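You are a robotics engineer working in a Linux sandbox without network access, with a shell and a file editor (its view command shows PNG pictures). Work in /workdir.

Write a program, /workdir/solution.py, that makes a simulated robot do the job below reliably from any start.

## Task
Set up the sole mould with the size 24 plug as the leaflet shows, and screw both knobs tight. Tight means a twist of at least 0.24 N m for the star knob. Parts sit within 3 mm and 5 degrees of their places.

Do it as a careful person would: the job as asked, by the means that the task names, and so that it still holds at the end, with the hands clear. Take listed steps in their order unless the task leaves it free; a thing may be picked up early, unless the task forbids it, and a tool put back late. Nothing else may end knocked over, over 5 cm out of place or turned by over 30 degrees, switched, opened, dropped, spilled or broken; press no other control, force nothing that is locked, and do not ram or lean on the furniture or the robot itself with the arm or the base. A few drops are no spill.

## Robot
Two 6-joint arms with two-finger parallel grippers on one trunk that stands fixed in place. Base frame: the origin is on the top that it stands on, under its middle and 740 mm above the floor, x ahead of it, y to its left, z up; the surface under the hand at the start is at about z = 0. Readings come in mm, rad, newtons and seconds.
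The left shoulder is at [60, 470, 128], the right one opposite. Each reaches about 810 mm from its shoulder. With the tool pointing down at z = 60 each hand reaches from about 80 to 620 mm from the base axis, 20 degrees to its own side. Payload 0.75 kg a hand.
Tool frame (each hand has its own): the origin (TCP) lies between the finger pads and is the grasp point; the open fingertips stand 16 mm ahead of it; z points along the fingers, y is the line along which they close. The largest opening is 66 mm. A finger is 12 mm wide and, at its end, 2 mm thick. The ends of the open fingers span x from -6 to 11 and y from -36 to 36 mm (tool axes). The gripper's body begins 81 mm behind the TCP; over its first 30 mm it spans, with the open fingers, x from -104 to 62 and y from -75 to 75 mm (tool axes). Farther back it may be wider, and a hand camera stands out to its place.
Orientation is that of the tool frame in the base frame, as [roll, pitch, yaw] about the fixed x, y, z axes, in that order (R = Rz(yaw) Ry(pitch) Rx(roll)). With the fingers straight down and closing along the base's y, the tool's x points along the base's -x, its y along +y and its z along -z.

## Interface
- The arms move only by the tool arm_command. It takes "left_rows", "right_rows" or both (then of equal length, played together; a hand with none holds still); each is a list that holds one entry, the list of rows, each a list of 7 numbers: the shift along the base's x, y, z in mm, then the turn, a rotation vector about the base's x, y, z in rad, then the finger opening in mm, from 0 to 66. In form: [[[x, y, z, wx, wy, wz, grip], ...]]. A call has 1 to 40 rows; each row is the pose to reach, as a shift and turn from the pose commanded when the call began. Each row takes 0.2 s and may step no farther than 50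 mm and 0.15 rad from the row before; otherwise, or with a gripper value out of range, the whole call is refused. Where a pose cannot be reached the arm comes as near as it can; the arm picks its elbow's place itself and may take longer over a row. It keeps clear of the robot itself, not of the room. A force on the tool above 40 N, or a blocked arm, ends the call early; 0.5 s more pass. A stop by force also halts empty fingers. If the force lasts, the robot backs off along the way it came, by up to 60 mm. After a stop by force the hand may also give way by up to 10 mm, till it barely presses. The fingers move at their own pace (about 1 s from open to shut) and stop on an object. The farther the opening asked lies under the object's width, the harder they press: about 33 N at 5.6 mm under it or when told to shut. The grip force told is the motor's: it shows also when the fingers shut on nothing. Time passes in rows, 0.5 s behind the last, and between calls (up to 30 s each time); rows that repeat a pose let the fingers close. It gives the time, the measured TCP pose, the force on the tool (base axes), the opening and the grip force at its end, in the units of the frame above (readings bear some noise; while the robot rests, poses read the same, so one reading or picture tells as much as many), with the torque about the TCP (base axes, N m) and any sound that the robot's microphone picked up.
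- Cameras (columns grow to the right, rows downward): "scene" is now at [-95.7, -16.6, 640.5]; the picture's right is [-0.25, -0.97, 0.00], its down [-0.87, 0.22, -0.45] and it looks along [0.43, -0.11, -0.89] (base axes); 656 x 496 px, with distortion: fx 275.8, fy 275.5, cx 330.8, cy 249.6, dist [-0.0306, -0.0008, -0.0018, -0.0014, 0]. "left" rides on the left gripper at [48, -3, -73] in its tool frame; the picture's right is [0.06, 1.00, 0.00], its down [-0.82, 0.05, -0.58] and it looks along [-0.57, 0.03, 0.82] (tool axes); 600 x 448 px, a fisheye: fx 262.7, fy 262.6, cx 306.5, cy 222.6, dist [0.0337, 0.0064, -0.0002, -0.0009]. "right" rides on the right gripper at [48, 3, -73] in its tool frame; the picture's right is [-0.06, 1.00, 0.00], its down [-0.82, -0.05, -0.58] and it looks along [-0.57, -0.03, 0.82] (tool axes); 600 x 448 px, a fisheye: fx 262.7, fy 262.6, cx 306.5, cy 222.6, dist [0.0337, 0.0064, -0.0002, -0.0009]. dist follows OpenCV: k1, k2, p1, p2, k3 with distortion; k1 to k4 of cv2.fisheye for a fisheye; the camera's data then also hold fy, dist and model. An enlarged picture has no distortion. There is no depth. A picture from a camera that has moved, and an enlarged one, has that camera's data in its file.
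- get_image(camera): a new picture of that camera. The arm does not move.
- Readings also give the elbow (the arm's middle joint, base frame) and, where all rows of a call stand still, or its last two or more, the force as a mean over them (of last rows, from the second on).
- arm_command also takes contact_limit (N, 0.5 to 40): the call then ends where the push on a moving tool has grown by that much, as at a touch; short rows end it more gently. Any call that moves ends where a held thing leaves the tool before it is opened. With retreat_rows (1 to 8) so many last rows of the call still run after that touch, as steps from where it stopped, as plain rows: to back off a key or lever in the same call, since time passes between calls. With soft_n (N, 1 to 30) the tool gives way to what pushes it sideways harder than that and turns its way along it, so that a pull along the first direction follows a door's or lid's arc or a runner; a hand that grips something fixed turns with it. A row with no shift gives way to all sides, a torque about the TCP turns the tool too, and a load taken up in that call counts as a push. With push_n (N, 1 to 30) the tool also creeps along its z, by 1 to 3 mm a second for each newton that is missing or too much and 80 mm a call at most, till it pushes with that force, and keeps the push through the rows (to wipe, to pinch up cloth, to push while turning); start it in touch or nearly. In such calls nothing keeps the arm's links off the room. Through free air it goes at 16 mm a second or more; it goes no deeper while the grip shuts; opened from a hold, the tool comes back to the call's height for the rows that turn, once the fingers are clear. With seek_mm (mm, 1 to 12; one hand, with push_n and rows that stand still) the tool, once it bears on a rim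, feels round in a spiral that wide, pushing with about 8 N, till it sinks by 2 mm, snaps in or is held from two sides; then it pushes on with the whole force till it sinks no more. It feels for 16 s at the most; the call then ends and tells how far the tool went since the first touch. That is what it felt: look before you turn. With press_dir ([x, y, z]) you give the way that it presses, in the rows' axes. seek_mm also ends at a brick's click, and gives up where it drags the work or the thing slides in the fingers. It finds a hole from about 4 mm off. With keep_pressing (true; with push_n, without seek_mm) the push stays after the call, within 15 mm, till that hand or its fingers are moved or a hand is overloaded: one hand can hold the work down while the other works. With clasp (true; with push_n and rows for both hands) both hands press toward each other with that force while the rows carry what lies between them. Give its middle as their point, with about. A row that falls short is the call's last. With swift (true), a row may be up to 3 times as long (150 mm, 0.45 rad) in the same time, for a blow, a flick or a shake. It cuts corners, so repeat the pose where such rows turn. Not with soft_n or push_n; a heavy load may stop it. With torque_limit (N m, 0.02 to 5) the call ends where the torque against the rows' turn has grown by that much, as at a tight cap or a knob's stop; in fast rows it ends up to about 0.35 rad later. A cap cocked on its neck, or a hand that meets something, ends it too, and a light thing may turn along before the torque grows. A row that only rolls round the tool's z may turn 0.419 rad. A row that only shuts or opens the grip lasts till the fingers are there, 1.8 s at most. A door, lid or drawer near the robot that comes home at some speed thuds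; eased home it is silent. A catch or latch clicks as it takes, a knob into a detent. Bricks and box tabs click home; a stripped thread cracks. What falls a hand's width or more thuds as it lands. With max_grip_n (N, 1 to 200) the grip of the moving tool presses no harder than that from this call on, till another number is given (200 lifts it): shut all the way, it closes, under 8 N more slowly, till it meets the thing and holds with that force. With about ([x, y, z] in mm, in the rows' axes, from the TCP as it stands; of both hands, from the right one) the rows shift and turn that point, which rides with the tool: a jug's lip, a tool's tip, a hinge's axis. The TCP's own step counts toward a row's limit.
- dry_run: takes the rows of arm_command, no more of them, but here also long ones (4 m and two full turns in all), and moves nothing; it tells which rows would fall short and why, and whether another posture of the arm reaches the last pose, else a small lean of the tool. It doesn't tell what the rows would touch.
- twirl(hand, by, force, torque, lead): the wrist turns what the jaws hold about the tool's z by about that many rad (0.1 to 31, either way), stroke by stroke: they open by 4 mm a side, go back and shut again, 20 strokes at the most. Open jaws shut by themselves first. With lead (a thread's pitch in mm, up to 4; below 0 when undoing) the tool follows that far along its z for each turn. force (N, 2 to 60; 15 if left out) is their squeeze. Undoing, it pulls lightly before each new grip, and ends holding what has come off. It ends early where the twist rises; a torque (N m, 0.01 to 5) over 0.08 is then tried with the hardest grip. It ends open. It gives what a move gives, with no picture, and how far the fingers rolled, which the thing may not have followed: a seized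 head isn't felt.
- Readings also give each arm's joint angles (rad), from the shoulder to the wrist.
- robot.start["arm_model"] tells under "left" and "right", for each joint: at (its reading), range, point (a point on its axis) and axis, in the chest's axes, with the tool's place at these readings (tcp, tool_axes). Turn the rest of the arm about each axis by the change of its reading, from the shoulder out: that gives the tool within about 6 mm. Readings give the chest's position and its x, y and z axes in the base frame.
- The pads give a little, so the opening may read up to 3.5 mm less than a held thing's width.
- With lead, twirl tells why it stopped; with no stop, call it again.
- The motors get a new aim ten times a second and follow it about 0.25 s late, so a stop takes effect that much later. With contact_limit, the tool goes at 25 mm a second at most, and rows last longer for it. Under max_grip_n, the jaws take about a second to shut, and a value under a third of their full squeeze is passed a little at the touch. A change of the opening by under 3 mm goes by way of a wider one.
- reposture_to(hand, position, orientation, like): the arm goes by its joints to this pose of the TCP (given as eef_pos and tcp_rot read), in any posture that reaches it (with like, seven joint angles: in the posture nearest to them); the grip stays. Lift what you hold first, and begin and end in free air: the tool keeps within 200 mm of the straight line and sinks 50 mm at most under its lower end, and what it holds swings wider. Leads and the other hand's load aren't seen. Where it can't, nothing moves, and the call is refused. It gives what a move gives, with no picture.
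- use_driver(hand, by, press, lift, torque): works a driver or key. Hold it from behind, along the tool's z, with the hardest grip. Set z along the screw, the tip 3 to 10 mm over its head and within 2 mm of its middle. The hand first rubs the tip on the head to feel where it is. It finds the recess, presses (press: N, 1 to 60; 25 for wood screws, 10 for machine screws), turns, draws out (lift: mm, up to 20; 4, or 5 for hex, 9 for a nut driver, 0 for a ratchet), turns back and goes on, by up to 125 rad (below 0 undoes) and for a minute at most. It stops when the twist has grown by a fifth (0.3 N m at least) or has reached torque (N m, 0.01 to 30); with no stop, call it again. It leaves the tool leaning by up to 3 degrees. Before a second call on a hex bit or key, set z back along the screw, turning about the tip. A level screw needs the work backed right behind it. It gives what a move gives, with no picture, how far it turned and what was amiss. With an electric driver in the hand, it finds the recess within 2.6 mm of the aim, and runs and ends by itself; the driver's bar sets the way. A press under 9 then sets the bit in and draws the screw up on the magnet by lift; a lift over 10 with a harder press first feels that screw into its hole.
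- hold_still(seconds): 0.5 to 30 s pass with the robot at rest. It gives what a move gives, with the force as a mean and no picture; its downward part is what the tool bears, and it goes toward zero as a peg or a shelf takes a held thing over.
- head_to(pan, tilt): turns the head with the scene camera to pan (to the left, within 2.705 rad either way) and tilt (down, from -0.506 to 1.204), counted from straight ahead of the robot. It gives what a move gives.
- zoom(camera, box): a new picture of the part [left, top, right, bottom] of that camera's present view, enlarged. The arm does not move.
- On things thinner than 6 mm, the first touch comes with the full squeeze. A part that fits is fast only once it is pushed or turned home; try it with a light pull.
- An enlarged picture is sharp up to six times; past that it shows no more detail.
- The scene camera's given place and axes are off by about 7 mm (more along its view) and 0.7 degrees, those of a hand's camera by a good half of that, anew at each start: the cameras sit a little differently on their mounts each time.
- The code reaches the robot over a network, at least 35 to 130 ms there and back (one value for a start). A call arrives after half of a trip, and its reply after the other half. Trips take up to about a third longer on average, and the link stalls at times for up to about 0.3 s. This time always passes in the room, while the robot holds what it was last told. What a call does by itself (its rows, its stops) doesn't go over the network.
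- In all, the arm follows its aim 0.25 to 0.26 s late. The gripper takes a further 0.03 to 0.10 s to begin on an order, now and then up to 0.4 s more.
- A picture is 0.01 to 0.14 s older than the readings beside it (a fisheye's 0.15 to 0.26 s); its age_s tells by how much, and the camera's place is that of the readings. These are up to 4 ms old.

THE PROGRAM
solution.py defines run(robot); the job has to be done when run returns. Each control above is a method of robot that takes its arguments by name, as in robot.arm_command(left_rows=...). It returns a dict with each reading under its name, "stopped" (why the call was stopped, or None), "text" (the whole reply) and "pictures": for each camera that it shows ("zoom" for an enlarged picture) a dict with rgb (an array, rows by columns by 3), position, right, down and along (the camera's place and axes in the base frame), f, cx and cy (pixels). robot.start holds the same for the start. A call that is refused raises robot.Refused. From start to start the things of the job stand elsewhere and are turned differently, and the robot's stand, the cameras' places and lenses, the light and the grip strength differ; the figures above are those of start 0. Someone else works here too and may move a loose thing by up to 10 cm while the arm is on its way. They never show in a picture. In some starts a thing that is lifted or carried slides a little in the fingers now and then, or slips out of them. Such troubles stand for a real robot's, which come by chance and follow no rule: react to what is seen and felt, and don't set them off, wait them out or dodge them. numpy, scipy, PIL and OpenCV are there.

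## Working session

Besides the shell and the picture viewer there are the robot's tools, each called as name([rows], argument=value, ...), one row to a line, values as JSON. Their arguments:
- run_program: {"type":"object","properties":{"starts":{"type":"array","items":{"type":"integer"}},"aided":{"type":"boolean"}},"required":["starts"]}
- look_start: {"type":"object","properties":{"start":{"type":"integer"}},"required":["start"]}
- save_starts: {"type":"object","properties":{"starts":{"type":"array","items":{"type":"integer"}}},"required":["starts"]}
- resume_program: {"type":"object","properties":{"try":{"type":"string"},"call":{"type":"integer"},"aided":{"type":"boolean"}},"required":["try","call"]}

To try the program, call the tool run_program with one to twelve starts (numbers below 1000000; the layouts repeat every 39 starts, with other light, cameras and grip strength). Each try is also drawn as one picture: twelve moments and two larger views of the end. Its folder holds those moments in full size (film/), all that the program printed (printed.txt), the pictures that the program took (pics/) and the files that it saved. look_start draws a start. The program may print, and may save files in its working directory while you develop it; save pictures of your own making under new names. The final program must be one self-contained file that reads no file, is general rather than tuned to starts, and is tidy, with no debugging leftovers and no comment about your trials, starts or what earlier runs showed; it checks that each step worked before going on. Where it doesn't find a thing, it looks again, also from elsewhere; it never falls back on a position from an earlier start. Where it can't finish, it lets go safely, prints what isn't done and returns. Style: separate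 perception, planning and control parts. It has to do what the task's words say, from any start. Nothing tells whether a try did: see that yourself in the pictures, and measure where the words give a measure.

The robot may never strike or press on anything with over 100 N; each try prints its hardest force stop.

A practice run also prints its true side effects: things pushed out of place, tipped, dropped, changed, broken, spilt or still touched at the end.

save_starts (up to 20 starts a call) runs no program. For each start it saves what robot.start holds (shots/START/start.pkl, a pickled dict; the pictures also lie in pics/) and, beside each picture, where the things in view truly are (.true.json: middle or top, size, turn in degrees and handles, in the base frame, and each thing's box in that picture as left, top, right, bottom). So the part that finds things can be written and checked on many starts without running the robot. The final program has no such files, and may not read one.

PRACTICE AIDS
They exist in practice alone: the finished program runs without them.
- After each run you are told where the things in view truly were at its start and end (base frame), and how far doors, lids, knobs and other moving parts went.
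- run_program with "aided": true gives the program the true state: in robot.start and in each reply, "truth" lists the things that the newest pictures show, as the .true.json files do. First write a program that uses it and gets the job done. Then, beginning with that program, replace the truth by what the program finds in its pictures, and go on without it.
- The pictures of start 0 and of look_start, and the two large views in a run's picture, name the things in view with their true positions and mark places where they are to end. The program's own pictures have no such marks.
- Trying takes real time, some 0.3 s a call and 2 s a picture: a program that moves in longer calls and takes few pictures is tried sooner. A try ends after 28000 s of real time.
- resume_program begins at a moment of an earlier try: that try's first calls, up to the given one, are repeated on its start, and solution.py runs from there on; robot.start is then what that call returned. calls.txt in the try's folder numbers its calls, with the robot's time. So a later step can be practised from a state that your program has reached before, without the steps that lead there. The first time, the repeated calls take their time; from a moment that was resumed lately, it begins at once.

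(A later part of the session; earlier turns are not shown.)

```bash
cd /workdir && wc -l src/*.py && cat dev/build.sh dev/lg.sh dev/rs.sh && cat src/80_job.py
```

```text
    19 src/00_head.py
     2 src/01_debug.py
    84 src/10_geometry.py
    41 src/15_arms.py
   181 src/20_shapes.py
   254 src/30_camera.py
   203 src/33_search.py
    75 src/35_fingers.py
    63 src/38_calibration.py
   282 src/40_scene.py
    89 src/45_eye.py
   288 src/50_plan.py
   223 src/70_hand.py
   475 src/80_job.py
     8 src/90_main.py
  2287 total
#!/bin/bash
cd /workdir; cat src/*.py $@ > solution.py
#!/bin/bash
# lg.sh run from to [width]
awk -v a=$2 -v b=$3 '$1+0>=a && $1+0<=b' /workdir/runs/$1/log.txt | grep -v "^ *[0-9]* \(ring\|top\|tin\|plug\|knob\|heel\|toe\|waist\|mould\) [01]" | cut -c1-${4:-150}
#!/bin/bash
# rs.sh 031_start1/ck4 [call] [stop] [extra files]
cd /workdir; echo "RESUME='$1';CALL=${2:-0};STOP=${3:-0}" > /tmp/r.py; dev/build.sh dev/ck.py /tmp/r.py ${@:4} dev/rs.py; grep -h "CHECKPOINT $(basename $1) " runs/$(dirname $1)/*.txt | head -1
STEPS = ("heel", "toe", "waist", "plug", "ring", "top", "knob", "knob")
NAMES = {"heel": "heel insert", "toe": "toe insert", "waist": "waist insert", "plug": "size 24 plug",
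         "ring": "ring plate", "top": "top plate", "knob": "star knob", "mould": "mould"}
# Where the hands wait, as x, distance to the side and z, and the head's pan and tilt, for each way of looking.
LOOKOUTS = (((290, 450, 300), 0.0, 1.0), ((130, 250, 330), -0.45, 1.0), ((130, 250, 330), 0.45, 1.0),
            ((400, 420, 330), 0.0, 1.2))
# Heel and toe go in a little short of their ends, and are then pushed there to make room for the waist.
END_PLAY = {"heel": -1.5, "toe": 0.6}
# How far a part's underside may seem to stand above its seat; a knob has only to be on its thread.
PROUD = {"plug": 0.0, "knob": 10.5}
TIGHT = 0.42
ROLL_LIMIT = 2.78


def lowest_and_highest(kind, pose, goal):
    """How far the lowest and the highest point of a part's underside are above where they are to be."""
    outline = SHAPES[kind][0].loops[0][0][::8]
    heights = carry(pose, np.c_[outline, np.zeros(len(outline))])[:, 2] - goal[2, 3]
    return heights.min(), heights.max()


def spiral(radius):
    """Sideways shifts that wind out to a radius and back to the middle."""
    angle = np.linspace(0, 6 * np.pi, 25)[1:]
    return radius * np.c_[np.cos(angle), np.sin(angle)] * np.clip(np.minimum(angle / 4.5, (angle[-1] - angle) / 3), 0, 1)[:, None]


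class Job:
    def __init__(self, robot):
        self.robot = robot
        self.scene = Scene(robot)
        self.hands = [Hand(robot, side) for side in SIDES]
        self.planner = Planner(self.scene, self.hands)
        self.failed_grasps, self.wrong_plugs = [], []
        self.stale = True
        self.done = 0

    # -- Looking --

    def park(self, place=LOOKOUTS[0][0]):
        for hand in sorted(self.hands, key=lambda hand: hand.parked is not None):
            if hand.parked != place:
                pose = frame(fingers_down(np.pi), np.multiply(place, (1, -SIDES[hand.side], 1)))
                hand.follow(self.planner.route(hand, pose), pace=48)
                hand.parked = place

    def candidates(self, kind):
        things = [thing for thing in self.scene.all(kind) if not thing.seated]
        if kind == "plug":
            things = [plug for plug in things if all(norm(plug.place - place) > 8 for place in self.wrong_plugs)]
            return [plug for plug in sorted(things, key=lambda plug: plug.size)[-1:] if plug.size > -0.05]
        return things

    def find(self, kind):
        """The loose parts of a kind, after a look at the table with both arms out of the way."""
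        for place, pan, tilt in LOOKOUTS:
            self.park(place)
            sight = self.scene.overlook(pan, tilt)
            if self.stale or self.scene.disturbed(sight) or not self.candidates(kind):
                self.scene.survey(sight)
            self.stale = not self.scene.all("mould")
            if not self.stale and kind not in RESTS and not self.candidates(kind):
                self.scene.search_aloft(sight, kind)
            if not self.stale and self.candidates(kind):
                self.park()
                return self.candidates(kind)
        raise Setback(f"the {NAMES['mould' if self.stale else kind]} was not found")

    def wake(self, hand):
        """Before its first work, a hand gets its bearings over the mould."""
        if hand.eye.mount is not None:
            return
        for heading, height in ((0.7, 130), (-0.5, 110), (1.7, 120)):
            side = SIDES[hand.side]
            place = self.scene.mould.place + (-70, -90 * side, height)
            hand.follow(self.planner.route(hand, frame(fingers_down(np.pi + heading * side), place)))
            if hand.eye.mount is not None or hand.eye.find_mount(hand.opening):
                self.look(hand)
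        if hand.eye.mount is None:
            raise Setback(f"the {hand.side} camera does not show the fingers")

    def loosen(self, target=None):
        """Allows for things having shifted a little since the last picture."""
        for thing in self.scene.things:
            shift, yaw = (0, 0) if thing.kind in ("mould", "leaflet") else (2.0, 0.03) if thing is target else (0.6, 0.008)
            thing.cov = lying(shift, yaw)

    def look(self, hand, read=False):
        """Measures where the hand truly is and how it holds its part; with read, also how a plug's digits stand."""
        focus = (carry(hand.pose @ hand.held.pose, 15 * UP), 20) if read else None
        sight = hand.eye.take(hand.joints, hand.opening, focus)
        if hand.held:
            hand.held.cov = np.diag(np.square([1.5, 0.7, 1.5, 0.03, 0.06, 0.03]))
            before = hand.held.pose
            if hand.held.rest and hand.held.kind == "knob":
                hand.held.free_spin(0.2)
            share = hand.eye.measure_held(sight, hand.held)
            if hand.held.rest:
                hand.held.unspin(before)
            DEBUG and log("  held", round(share, 2), (difference(hand.held.pose, before) * [1, 1, 1, 57, 57, 57]).round(1))
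            if share < 0.45 or not hand.holding:
                raise Setback(f"the {NAMES[hand.held.kind]} has slipped")
            if read:
                self.scene.read_size(View([], hand.eye.mount), sight.pictures[-1], hand.held)
        self.loosen()
        hand.eye.settle(sight, self.scene.things)

    def look_at(self, hand, thing, read=False):
        """Measures where a loose thing lies; with read, also the size on a plug."""
        if thing.aloft:
            if not self.inspect(hand, thing, (1.5, 1.5, 1.5, 0.04, 0.04, 0.03)):
                raise Setback(f"the {NAMES[thing.kind]} is not where it was")
            return
        sight = hand.eye.take(hand.joints, hand.opening, (thing.place + 15 * UP, 20) if read else None)
        self.loosen(thing)
        if hand.eye.settle(sight, self.scene.things).get(thing, 0) < 0.55:
            raise Setback(f"the {NAMES[thing.kind]} is not where it was")
        if read:
            self.scene.read_size(sight, sight.pictures[-1], thing)
            if thing.size < 0:
                self.wrong_plugs.append(thing.place)
                raise Setback("the plug is of another size")

    def inspect(self, hand, thing, spread):
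        """Measures also the height and tilt of a thing that was let go; tells whether it was seen."""
        sight, others = hand.eye.take(hand.joints, hand.opening), self.scene.besides(thing)
        self.loosen()
        hand.eye.settle(sight, others, [thing])
        thing.cov = spread if np.ndim(spread) == 2 else np.diag(np.square(spread))
        before = thing.pose
        share = measure(View(sight.pictures, sight.pose), thing, others)
        DEBUG and log("  inspect", thing.kind, round(share, 2), (difference(thing.pose, before) * [1, 1, 1, 57, 57, 57]).round(1))
        return share > 0.45

    # -- Picking and placing --

    def pick(self, move):
        hand, thing, grasp = move.hand, move.thing, move.grasp
        hand.grip = grasp.opening
        hand.follow(self.planner.route(hand, approach(thing.pose @ grasp.entry)[1]))
        self.look_at(hand, thing)
        hand.go(approach(thing.pose @ grasp.entry)[0])
        self.look_at(hand, thing, read=thing.kind == "plug" and not thing.rest)
        self.failed_grasps.append((hand, grasp))
        hand.lower(shifted(thing.pose @ grasp.entry, 16 * UP))
        hand.sink(thing.pose @ grasp.entry)
        if thing.kind == "toe":
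            hand.go(thing.pose @ grasp.tool)
        DEBUG and log("  at", (difference(hand.pose, thing.pose @ grasp.tool) * [1, 1, 1, 57, 57, 57]).round(1))
        hand.set_grip(0)
        DEBUG and log("  gripped", hand.opening, grasp.width, hand.reply[hand.side + "_gripper_force"])
        if abs(hand.opening + 0.7 - grasp.width) > 3.5:
            raise Setback(f"the fingers missed the {NAMES[thing.kind]}")
        self.scene.things.remove(thing)
        hand.held, hand.grasp = thing, grasp
        rise, thing.aloft = RISE.get(thing.kind, 22.0) if thing.aloft else 22.0, False
        thing.pose = inverse(hand.pose) @ thing.pose
        thing.pose[1, 3] = inverse(grasp.tool)[1, 3]
        hand.go(*approach(hand.pose, rise))
        self.look(hand)
        self.failed_grasps.pop()

    def bring(self, hand, goal, rise):
        """Carries the held part to a place above its goal."""
        hand.follow(self.planner.route(hand, approach(goal @ inverse(hand.held.pose), rise)[1]), pace=25)
        self.look(hand)

    def release(self, hand):
        """Lets go of the held part; returns it as a thing of the scene."""
        hand.trim = hand.trim * (not hand.laden)
        thing, hand.held = hand.held, None
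        thing.pose = hand.pose @ thing.pose
        self.scene.things.append(thing)
        hand.set_grip(min(hand.grasp.opening, hand.opening + 12))
        return thing

    def put_down(self, hand, goal):
        """Sets the held part on the table."""
        self.bring(hand, goal, 22.0)
        hand.lower(hand.tool_for(goal, 20 if hand.laden else 8))
        self.look(hand)
        hand.descend(goal, -0.5, free=3)
        thing = self.release(hand)
        if thing.rest:
            self.stale = True
        else:
            thing.pose = flat(*thing.place[:2], yaw_of(thing.pose))
        hand.go(*approach(hand.pose))

    def aim_for(self, kind, goal):
        """The seat, made to suit the parts that lie around it."""
        if kind == "waist":
            mould = self.scene.mould.pose
            slack = [(inverse(mould @ SEATS[end]) @ self.scene.all(end)[0].pose)[0, 3] for end in ("heel", "toe")]
            return goal @ flat(np.clip(np.mean(slack), -1, 1), 0)
        if kind == "plug":
            return self.scene.hole
        return goal @ flat(-END_PLAY.get(kind, 0), 0)

    def hover(self, hand, seat, height):
        """Brings the held part exactly over its seat."""
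        for k in range(5):
            hand.lower(hand.tool_for(self.aim_for(hand.held.kind, seat), height))
            if k != 1:
                self.look(hand)
            miss = difference(hand.pose @ hand.held.pose, shifted(self.aim_for(hand.held.kind, seat), height * UP))
            DEBUG and log("  hover", (miss * [1, 1, 1, 57, 57, 57]).round(1), (hand.trim * 1000).round())
            if k > 1 and norm(miss[:2]) < (1.2 if hand.laden else 0.7) and abs(miss[2]) < (3 if hand.laden else 1.5):
                break

    def release_height(self, hand):
        """The height above its seat down to which the part can be led before the fingertips touch."""
        kind = hand.held.kind
        tips = np.concatenate([finger_points([(-2.3, 1, 16), (7.4, 1, 16)], hand.opening, side) for side in (-1, 1)])
        spare = carry(inverse(hand.held.pose), tips)[:, 2].min()
        return max(DROP[kind], RIMS[kind][-1] + 1.2 - spare)

    def is_past(self, hand, goal, rim):
        self.look(hand)
        low, high = lowest_and_highest(hand.held.kind, hand.pose @ hand.held.pose, goal)
        DEBUG and log("  rim %.1f low %.1f high %.1f" % (rim, low, high),
                      (difference(hand.pose @ hand.held.pose, goal) * [1, 1, 1, 57, 57, 57]).round(1), hand.push)
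        return high < rim - 1

    def passes(self, hand, goal, rim):
        """Sinks a small part lightly past a rim, feeling around if it catches there."""
        height = max(rim - 3.2, self.release_height(hand))
        tool = hand.tool_for(goal, height)
        if rim == RIMS[hand.held.kind][0]:
            hand.lower(tool, rim + 5 - height, touching=True)
        else:
            hand.sink(tool)
        if self.is_past(hand, goal, rim):
            return True
        hand.sway(tool, spiral(1.5))
        return self.is_past(hand, goal, rim)

    def insert_small(self, hand, seat):
        """Leads an insert, the plug or a knob down into its seat; tells whether it went in."""
        kind = hand.held.kind
        self.hover(hand, seat, RIMS[kind][0] + 3.5)
        goal = self.aim_for(kind, seat)
        if not all(self.passes(hand, goal, rim) for rim in RIMS[kind]):
            return False
        hand.sink(hand.tool_for(goal, self.release_height(hand)))
        if kind in END_PLAY:
            hand.go(hand.tool_for(seat @ flat(2.0 * np.sign(END_PLAY[kind]), 0), self.release_height(hand)))
        return True

    def insert_plate(self, hand, seat):
        """Leads a plate down over the studs; once on them it only goes down, for it would jam if it were lifted."""
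        studs, rim = RIMS[hand.held.kind]
        self.hover(hand, seat, studs + 16)
        hand.descend(seat, studs - 6, free=studs + 3)
        if not self.is_past(hand, seat, studs):
            return False
        hand.descend(seat, self.release_height(hand))
        for _ in range(2):
            if self.is_past(hand, seat, rim + 0.5):
                break
            hand.sway(hand.tool_for(seat, self.release_height(hand)), spiral(2.0))
        return True

    def insert(self, hand, seat):
        """Brings the held part to its seat and into it, with a new start from above if it catches."""
        kind = hand.held.kind
        clear = RIMS[kind][0] + (24 if hand.laden else 10)
        goal = shifted(seat, DROP[kind] * UP)
        if kind == "top":
            # The plate hides the mould from the hand's camera, so this gets its bearings beside it first.
            self.bring(hand, shifted(goal, (-65, 0, 0)), RISE[kind] - 25)
        else:
            self.bring(hand, goal, RISE.get(kind, 22.0))
        hand.go(hand.tool_for(seat, clear))
        for _ in range(5):
            self.look(hand, read=kind == "plug")
            if (self.planner.strain(hand, hand.tool_for(seat, 0)) == np.inf
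                    or tilt_of(hand.grasp.tool @ hand.held.pose) > 0.35):
                break
            if self.insert_plate(hand, seat) if hand.laden else self.insert_small(hand, seat):
                DEBUG and log("  down", (difference(hand.pose @ hand.held.pose, seat) * [1, 1, 1, 57, 57, 57]).round(1), hand.push)
                return
            hand.lift(clear - lowest_and_highest(kind, hand.pose @ hand.held.pose, seat)[0])
        raise Setback(f"the {NAMES[kind]} does not go in")

    def sits(self, thing):
        """Notes and tells whether a thing that was measured lies in its seat."""
        seat = min(self.seats(thing.kind), key=lambda seat: norm(seat[:3, 3] - thing.place))
        low, high = lowest_and_highest(thing.kind, thing.pose, seat)
        DEBUG and log("  sits", thing.kind, round(low, 1), round(high, 1), (difference(thing.pose, seat) * [1, 1, 1, 57, 57, 57]).round(1))
        thing.seated = (high < PROUD.get(thing.kind, 2.5) and norm((thing.place - seat[:3, 3])[:2]) < 2.8
                        and (thing.kind in PERIOD or abs(wrapped(yaw_of(thing.pose) - yaw_of(seat))) < 0.08))
        if thing.seated:
            thing.pose = flat(*thing.place[:2], yaw_of(thing.pose), (thing.pose if thing.kind == "knob" else seat)[2, 3])
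        return thing.seated

    def plug_sits(self, sight, plug):
        """Notes and tells whether the plug's digits show flush with the waist insert."""
        flush = Thing("plug", self.scene.hole)
        self.scene.read_size(sight, sight.pictures[-1], flush)
        if flush.size > 0:
            plug.pose, plug.seated = flush.pose, True
        return plug.seated

    def close_up(self, hand, thing):
        """A sight with an enlarged picture of a thing whose pose is in doubt."""
        sight = hand.eye.take(hand.joints, hand.opening, (thing.middle + 5 * UP, RADIUS[thing.kind] + 20))
        self.loosen()
        hand.eye.settle(sight, self.scene.besides(thing), [thing])
        return sight

    def leave(self, hand, seat):
        """Lets go of the part in its seat, and checks that it sits there."""
        thing = self.release(hand)
        thing.pose = flat(*thing.place[:2], yaw_of(thing.pose), seat[2, 3])
        hand.go(*approach(hand.pose, 16.0))
        if not (self.plug_sits(self.close_up(hand, thing), thing) if thing.kind == "plug" else
                self.inspect(hand, thing, (0.8, 0.8, 1.2, 0.02, 0.02, 0.015)) and self.sits(thing)):
            raise Setback(f"the {NAMES[thing.kind]} does not sit in its place")

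    def visit(self, thing):
        """Has a hand look closely at a part that has fallen or lies on something; returns that hand."""
        hand, tool = self.planner.viewpoint(thing)
        self.wake(hand)
        hand.grip = OPEN
        hand.follow(self.planner.route(hand, tool))
        if thing.kind not in RESTS:
            if not self.inspect(hand, thing, thing.cov):
                raise Setback(f"the {NAMES[thing.kind]} is not where it seemed")
            return hand
        sight = self.close_up(hand, thing)
        if thing.kind == "plug" and thing.aloft and self.plug_sits(sight, thing):
            return hand
        found = self.scene.identify(View(sight.pictures[1:], sight.pose), thing.kind, thing.middle, self.scene.besides(thing))
        if not found:
            raise Setback(f"the {NAMES[thing.kind]} is not where it seemed")
        vars(thing).update(vars(found))
        return hand

    # -- The knobs --

    def start_knob(self, hand, seat):
        """Gives the held knob, which is on its stud, its first turn."""
        hand.roll(ROLL_LIMIT - hand.arm.sense * hand.joints[5], 0.3, torque=0.2)
        knob = self.release(hand)
        knob.pose = flat(*seat[:2, 3], yaw_of(knob.pose), knob.place[2])
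        return knob

    def regrip(self, hand, knob):
        """Winds the open hand back and takes the knob again; returns how high that still stands."""
        for looked in (False, True):
            tools = [knob.pose @ grasp.tool for grasp in GRASPS["knob", 0] if not grasp.tilt]
            rolls = [hand.arm.sense * hand.joints_for(tool)[5] for tool in tools]
            if not looked:
                choice = np.argmin([roll if roll > -ROLL_LIMIT else np.inf for roll in rolls])
                hand.roll(rolls[choice] - hand.arm.sense * hand.joints[5], 0.41)
                if not self.inspect(hand, knob, (0.3, 0.3, 1.0, 0, 0, 0.06)):
                    raise Setback("the star knob is not on its stud")
        hand.lower(tools[choice], 3)
        hand.set_grip(0)
        if abs(hand.opening - GRASPS["knob", 0][0].width) > 3.5:
            raise Setback("the fingers missed the star knob")
        return knob.place[2] - PLATES_TOP

    def tighten(self, hand, knob):
        """Screws the knob down stroke by stroke, and then twists it in small steps till it is tight."""
        for _ in range(14):
            height = self.regrip(hand, knob)
            grip = inverse(hand.pose) @ knob.pose
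            before = hand.joints[5]
            free = hand.roll(ROLL_LIMIT - 0.3 - hand.arm.sense * hand.joints[5], 0.3 if height > 1.9 else 0.13, torque=0.15)
            twists = [hand.twist]
            while (not free or twists[-1] > 0.15) and hand.arm.sense * hand.command[5] < ROLL_LIMIT + 0.15 and min(twists[-2:] + [0] * (len(twists) < 2)) < TIGHT:
                hand.roll(0.05 if twists[-1] < TIGHT else 0.005, 0.1)
                twists.append(hand.twist)
            turned = abs(hand.joints[5] - before)
            DEBUG and log("  stroke from %.1f turned %.2f" % (height, turned), free, np.round(twists, 2), hand.opening, hand.push)
            knob.pose = flat(*knob.place[:2], yaw_of(hand.pose @ grip), max(PLATES_TOP, knob.place[2] - 0.2 * turned))
            hand.set_grip(50)
            if len(twists) > 1 and min(twists[-2:]) >= TIGHT:
                break
        else:
            raise Setback("the star knob does not get tight")
        seen = self.inspect(hand, knob, (0.3, 0.3, 1.0, 0, 0, 0.06))
        DEBUG and log("  tight at", knob.place[2] - PLATES_TOP)
        hand.go(*approach(hand.pose))
        if not seen or knob.place[2] > PLATES_TOP + 2:
            raise Setback("the star knob is stuck above the plate")
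        knob.seated = knob.tight = True

    # -- The steps --

    def seats(self, kind):
        """The poses in which a part of a kind can be set in."""
        mould = self.scene.mould.pose
        if kind != "knob":
            return [mould @ SEATS[kind]]
        taken = [knob.place[:2] for knob in self.scene.all(kind) if knob.tight]
        return [mould @ flat(*post, k * np.pi / 6, PLATES_TOP) for post in POSTS for k in range(12)
                if all(norm(carry(mould, (*post, 0))[:2] - place) > 10 for place in taken)]

    def plan(self, things):
        seats = self.seats(things[0].kind)
        moves = [self.planner.righting(thing, self.failed_grasps) if thing.rest else
                 self.planner.transfer(thing, seats, self.failed_grasps) for thing in things]
        if not any(moves):
            raise Setback(f"the {NAMES[things[0].kind]} is out of reach")
        move = min(filter(None, moves), key=lambda move: move.cost)
        DEBUG and log("MOVE", move.thing.kind, move.hand.side, round(move.cost, 2), move.grasp.tilt, round(move.thing.rest, 1), round(tilt_of(move.goal), 1), move.final, move.thing.place.round(), move.goal[:2, 3].round())
        return move

    def fit_part(self, kind):
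        """Takes a part to its seat, by way of the table where one grasp cannot do it."""
        for _ in range(7):
            things = self.find(kind)
            for thing in [thing for thing in things if thing.aloft or thing.rest][:1]:
                hand = self.visit(thing)
                if thing.seated or not thing.rest and self.sits(thing):
                    return self.tighten(hand, thing) if kind == "knob" else None
                self.park()
                things = [thing]
            move = self.plan(things)
            self.wake(move.hand)
            self.pick(move)
            if not move.final:
                self.put_down(move.hand, move.goal)
                continue
            self.insert(move.hand, move.goal)
            if kind == "knob":
                return self.tighten(move.hand, self.start_knob(move.hand, move.goal))
            return self.leave(move.hand, move.goal)
        raise Setback(f"the {NAMES[kind]} cannot be brought to the mould")

    def let_go(self, hand):
        """Brings a hand out of its work, and sets down on the table what it still holds."""
        if hand.held and hand.holding:
            kind = hand.held.kind
            hand.lift(max(5.0, 75 - (hand.pose @ hand.held.pose)[2, 3]))
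            lying_there = Thing(kind, hand.pose @ hand.held.pose)
            spot = self.planner.relay_spot(lying_there, (hand, hand.grasp), (hand, hand.grasp))
            if spot is not None:
                self.put_down(hand, spot)
                return
        hand.held = None
        if hand.parked is None:
            hand.set_grip(min(OPEN, max(hand.grip, hand.opening + 12)))
            hand.lift(max(5.0, 100 - hand.pose[2, 3]))

    def recover(self):
        self.stale = True
        for hand in self.hands:
            for _ in range(3):
                try:
                    self.let_go(hand)
                    break
                except Setback as why:
                    print("While letting go:", why)

    def work(self):
        """Does the steps in their order, each with several attempts; tells whether all were done."""
        setbacks = 0
        while self.done < len(STEPS) and setbacks < 6:
            try:
                self.fit_part(STEPS[self.done])
                print("Done:", NAMES[STEPS[self.done]])
                self.done, setbacks = self.done + 1, 0
                self.failed_grasps.clear()
                DEBUG and CHECKPOINT(self)
            except (Setback, self.robot.Refused) as why:
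                print("Setback:", why)
                setbacks += 1
                self.recover()
        return self.done == len(STEPS)
```

```bash
cd /workdir && cat src/70_hand.py
```

```text
# ======================================================================================================
# Control
# ======================================================================================================

class Hand:
    """Moves one arm to true poses, making up for its calibration and for the give in its joints.

    A joint rests below its command by its sag and trails it by its friction, so the command leads by both.
    The trim is what the last landings still missed by.
    """

    def __init__(self, robot, side):
        self.robot, self.side = robot, side
        self.arm = Kinematics(robot.start, side)
        self.calibration = Calibration(self.arm)
        self.eye = Eye(robot, side, self.calibration)
        self.grip = OPEN
        self.held = self.grasp = None
        self.parked = None
        self.trim, self.landings = np.zeros(6), 0
        self.take(robot.start)
        self.command = self.command_for(self.joints)

    def take(self, reply):
        self.reply = reply
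        self.joints = self.arm.joints(tool_reading(reply, self.side))
        self.opening = reply[self.side + "_gripper_width"]
        self.push = reply[self.side + "_force"][2]
        return reply

    @property
    def pose(self):
        return self.calibration.pose(self.joints)

    @property
    def holding(self):
        return self.grip == 0 and self.opening > 0.6 * self.grasp.width

    @property
    def laden(self):
        return self.held is not None and self.held.kind in LARGE

    def tool_for(self, goal, height):
        """The tool's pose that has the held part at a height above a goal."""
        return shifted(goal, height * UP) @ inverse(self.held.pose)

    def command_for(self, joints, way=0.0):
        """The command that brings the joints to these angles, each turning the given way (-1 to 1)."""
        reach = norm((self.arm.pose(joints)[:3, 3] - self.arm.shoulder)[:2]) / 1000
        sag = np.array([0, 0.040 * reach, 0.008, 0, 0, 0])
        friction = np.array([0.0014, 0.027 * reach, 0.005, 0.0015, 0.0035, 0.0023])
        if self.laden:
            sag = sag + (0, 0.024 * reach, 0.010, 0, 0, 0)
            friction = friction + (0.001, 0.015 * reach, 0.006, 0.002, 0.003, 0.003)
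        return joints - sag + way * friction + self.trim

    def joints_for(self, pose):
        """The joint readings at which the tool truly has this pose."""
        asked = self.arm.pose(self.calibration.rough_joints(pose))
        for _ in range(3):
            asked = nudged(asked, difference(pose, self.calibration.pose(self.arm.joints(asked))))
        return self.arm.joints(asked)

    def dry_run(self, path):
        """What the robot says about a way through a list of joint angles, and how many rows that took."""
        origin, before, rows, last = self.arm.pose(self.command), self.joints, [], np.zeros(3)
        for joints in path:
            count = int(np.clip(abs(joints - before).max() / 0.3, 1, 36 // len(path)))
            for k in range(count):
                step = difference(self.arm.pose(self.command_for(before + (joints - before) * (k + 1) / count)), origin)
                turns = [step[3:] + 2 * np.pi * whole * unit(step[3:]) for whole in (-1, 0, 1)]
                last = turns[np.argmin(norm(turns - last))]
                rows.append([*map(float, step[:3]), *map(float, last), float(self.grip)])
            before = joints
        try:
            return self.robot.dry_run(**{self.side + "_rows": [rows]})["text"], len(rows)
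        except self.robot.Refused as why:
            DEBUG and log("  dry refused", why)
            return "", len(rows)

    def can_follow(self, path):
        text = self.dry_run(path)[0]
        DEBUG and "fall short" in text and log("  dry:", text[:300])
        return "fall short" not in text

    def can_reach(self, poses):
        text, count = self.dry_run([self.joints_for(pose) for pose in poses])
        return str(count) not in re.findall(r"\d+", text.split("(")[0])

    def check(self, reply):
        self.parked = None
        if self.take(reply)["stopped"]:
            self.command = self.joints
            raise Setback(f"the {self.side} arm was stopped: {reply['stopped']}")

    def send(self, rows, **limits):
        self.check(self.robot.arm_command(**{self.side + "_rows": [rows]}, **limits))

    def drive(self, commands, pace):
        """Leads the command through a list of joint angles, by pace mm a row at most."""
        poses = [self.arm.pose(self.command)]
        for before, joints in zip([self.command] + commands, commands):
            probes = [self.arm.pose(before + (joints - before) * k / 8) for k in range(9)]
            steps = np.array([difference(b, a) for a, b in zip(probes, probes[1:])])
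            count = int(np.ceil(8 * max(norm(steps[:, :3]).max() / pace, norm(steps[:, 3:]).max() / 0.14, 0.1)))
            poses += [self.arm.pose(before + (joints - before) * (k + 1) / count) for k in range(count)]
        origin, rows = poses[0], []
        for previous, pose in zip(poses, poses[1:] + poses[-1:]):
            if len(rows) == 40 or norm(difference(pose, origin)[3:]) > 2.8:
                self.send(rows)
                origin, rows = previous, []
            rows.append([*map(float, difference(pose, origin)), float(self.grip)])
        self.send(rows)
        self.command = commands[-1]

    def follow(self, path, pace=35.0):
        """Leads the joints through a list of angles."""
        ways = np.clip(np.diff([self.joints, *path], axis=0) / 0.002, -1, 1)
        self.drive([self.command_for(joints, way) for joints, way in zip(path, ways)], pace)
        self.landings = 0

    def go(self, *poses, pace=15.0):
        """Moves along straight lines."""
        path, before = [], self.pose
        for pose in poses:
            step = difference(pose, before)
            count = 1 + int(norm(step[:3]) / 15)
            path += [self.joints_for(nudged(before, step * (k + 1) / count)) for k in range(count)]
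            before = pose
        self.follow(path, pace)

    def aim(self, command):
        """Sets a command close to the present one, by the joints, which is the arm's most exact way."""
        pose = self.arm.pose(command)
        try:
            self.check(self.robot.reposture_to(
                hand=self.side, position=pose[:3, 3].tolist(), like=np.insert(command, 2, 0).tolist(),
                orientation=Rotation.from_matrix(pose[:3, :3]).as_euler("xyz").tolist()))
            self.command = command
        except self.robot.Refused as why:
            DEBUG and log("  reposture refused", why)
            self.drive([command], 15.0)

    def descent(self, pose, rise):
        """The joints above a pose and at it, and the way that each one turns in between."""
        top, end = self.joints_for(shifted(pose, rise * UP)), self.joints_for(pose)
        return top, end, np.where(end - top > -0.0005, 1.0, -1.0)

    def lower(self, pose, rise=5.0, touching=False):
        """Comes down on a pose from above. Each joint arrives from the same side every time, so its miss repeats."""
        top, end, way = self.descent(pose, rise)
        self.aim(self.command_for(top - (0.008 if self.laden else 0.004) * way, -way))
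        self.aim(self.command_for(end, way))
        if not touching:
            self.landings += 1
            self.trim = self.trim + (end - self.joints) / min(self.landings, 3)

    def sink(self, pose):
        """Goes on down after a landing, with all joints still turning the same way."""
        _, end, way = self.descent(pose, 5.0)
        self.aim(self.command_for(end, way))

    def descend(self, goal, height, free=np.inf):
        """Sinks the held part in short steps to a height above a goal, making up for what it lags or leads by.

        Above the height free it touches nothing, so there each joint's miss goes into the trim.
        """
        at = (self.pose @ self.held.pose)[2, 3] - goal[2, 3]
        lag, push = 0.0, self.push
        for step in np.r_[np.linspace(at, height, 2 + int(abs(at - height) / 6))[1:], height, height]:
            if step == height and (at < height + 0.8 or at < height + 3 and self.push > push + 5):
                break
            self.sink(self.tool_for(goal, step - lag))
            at = (self.pose @ self.held.pose)[2, 3] - goal[2, 3]
            DEBUG and log("    descend %.1f" % step, (difference(self.pose @ self.held.pose, goal) * [1, 1, 1, 57, 57, 57]).round(1), self.push)
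            if min(step, at) > free:
                self.trim = self.trim + (self.joints_for(self.tool_for(goal, step)) - self.joints) / 3
            else:
                lag = np.clip(lag + (at - step) / 2, -3, 3)

    def lift(self, height):
        """Rises straight up."""
        self.go(shifted(self.pose, height * UP))

    def roll(self, angle, pace, torque=None):
        """Turns the wrist clockwise, seen from above; tells whether it got there without meeting the torque."""
        axis, count = self.arm.pose(self.command)[:3, 2], min(39, 1 + int(abs(angle) / pace))
        rows = [[0.0, 0.0, 0.0, *map(float, axis * angle * min(1, (k + 1) / count)), float(self.grip)]
                for k in range(count + 1)]
        try:
            self.send(rows, **({"torque_limit": torque} if torque else {}))
        except Setback:
            DEBUG and log("  roll stopped:", self.reply["stopped"])
            if not torque or "torque" not in self.reply["stopped"]:
                raise
            return False
        self.command = self.command + np.eye(6)[5] * angle * self.arm.sense
        return True

    @property
    def twist(self):
        """The torque that the hand puts on what it turns clockwise."""
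        return -np.dot(self.reply[self.side + "_wrist_torque"], self.arm.pose(self.joints)[:3, 2])

    def sway(self, pose, shifts):
        """Sinks to a pose while waist and wrist alone, which have little friction, shift the tool sideways."""
        _, end, way = self.descent(pose, 5.0)
        start, nimble = self.joints, [0, 4]
        slope = self.calibration.model(end)[2][:2, nimble]
        commands, before = [], start
        for k, shift in enumerate(shifts):
            joints = start + (end - start) * min(1, 2 * (k + 1) / len(shifts))
            joints[nimble] += np.linalg.solve(slope, shift)
            way[nimble] = np.clip((joints - before)[nimble] / 0.001, -1, 1)
            commands.append(self.command_for(joints, way))
            before = joints
        self.drive(commands, 15.0)

        self.grip = opening
        self.send([[0.0] * 6 + [float(opening)]] * 2)
```

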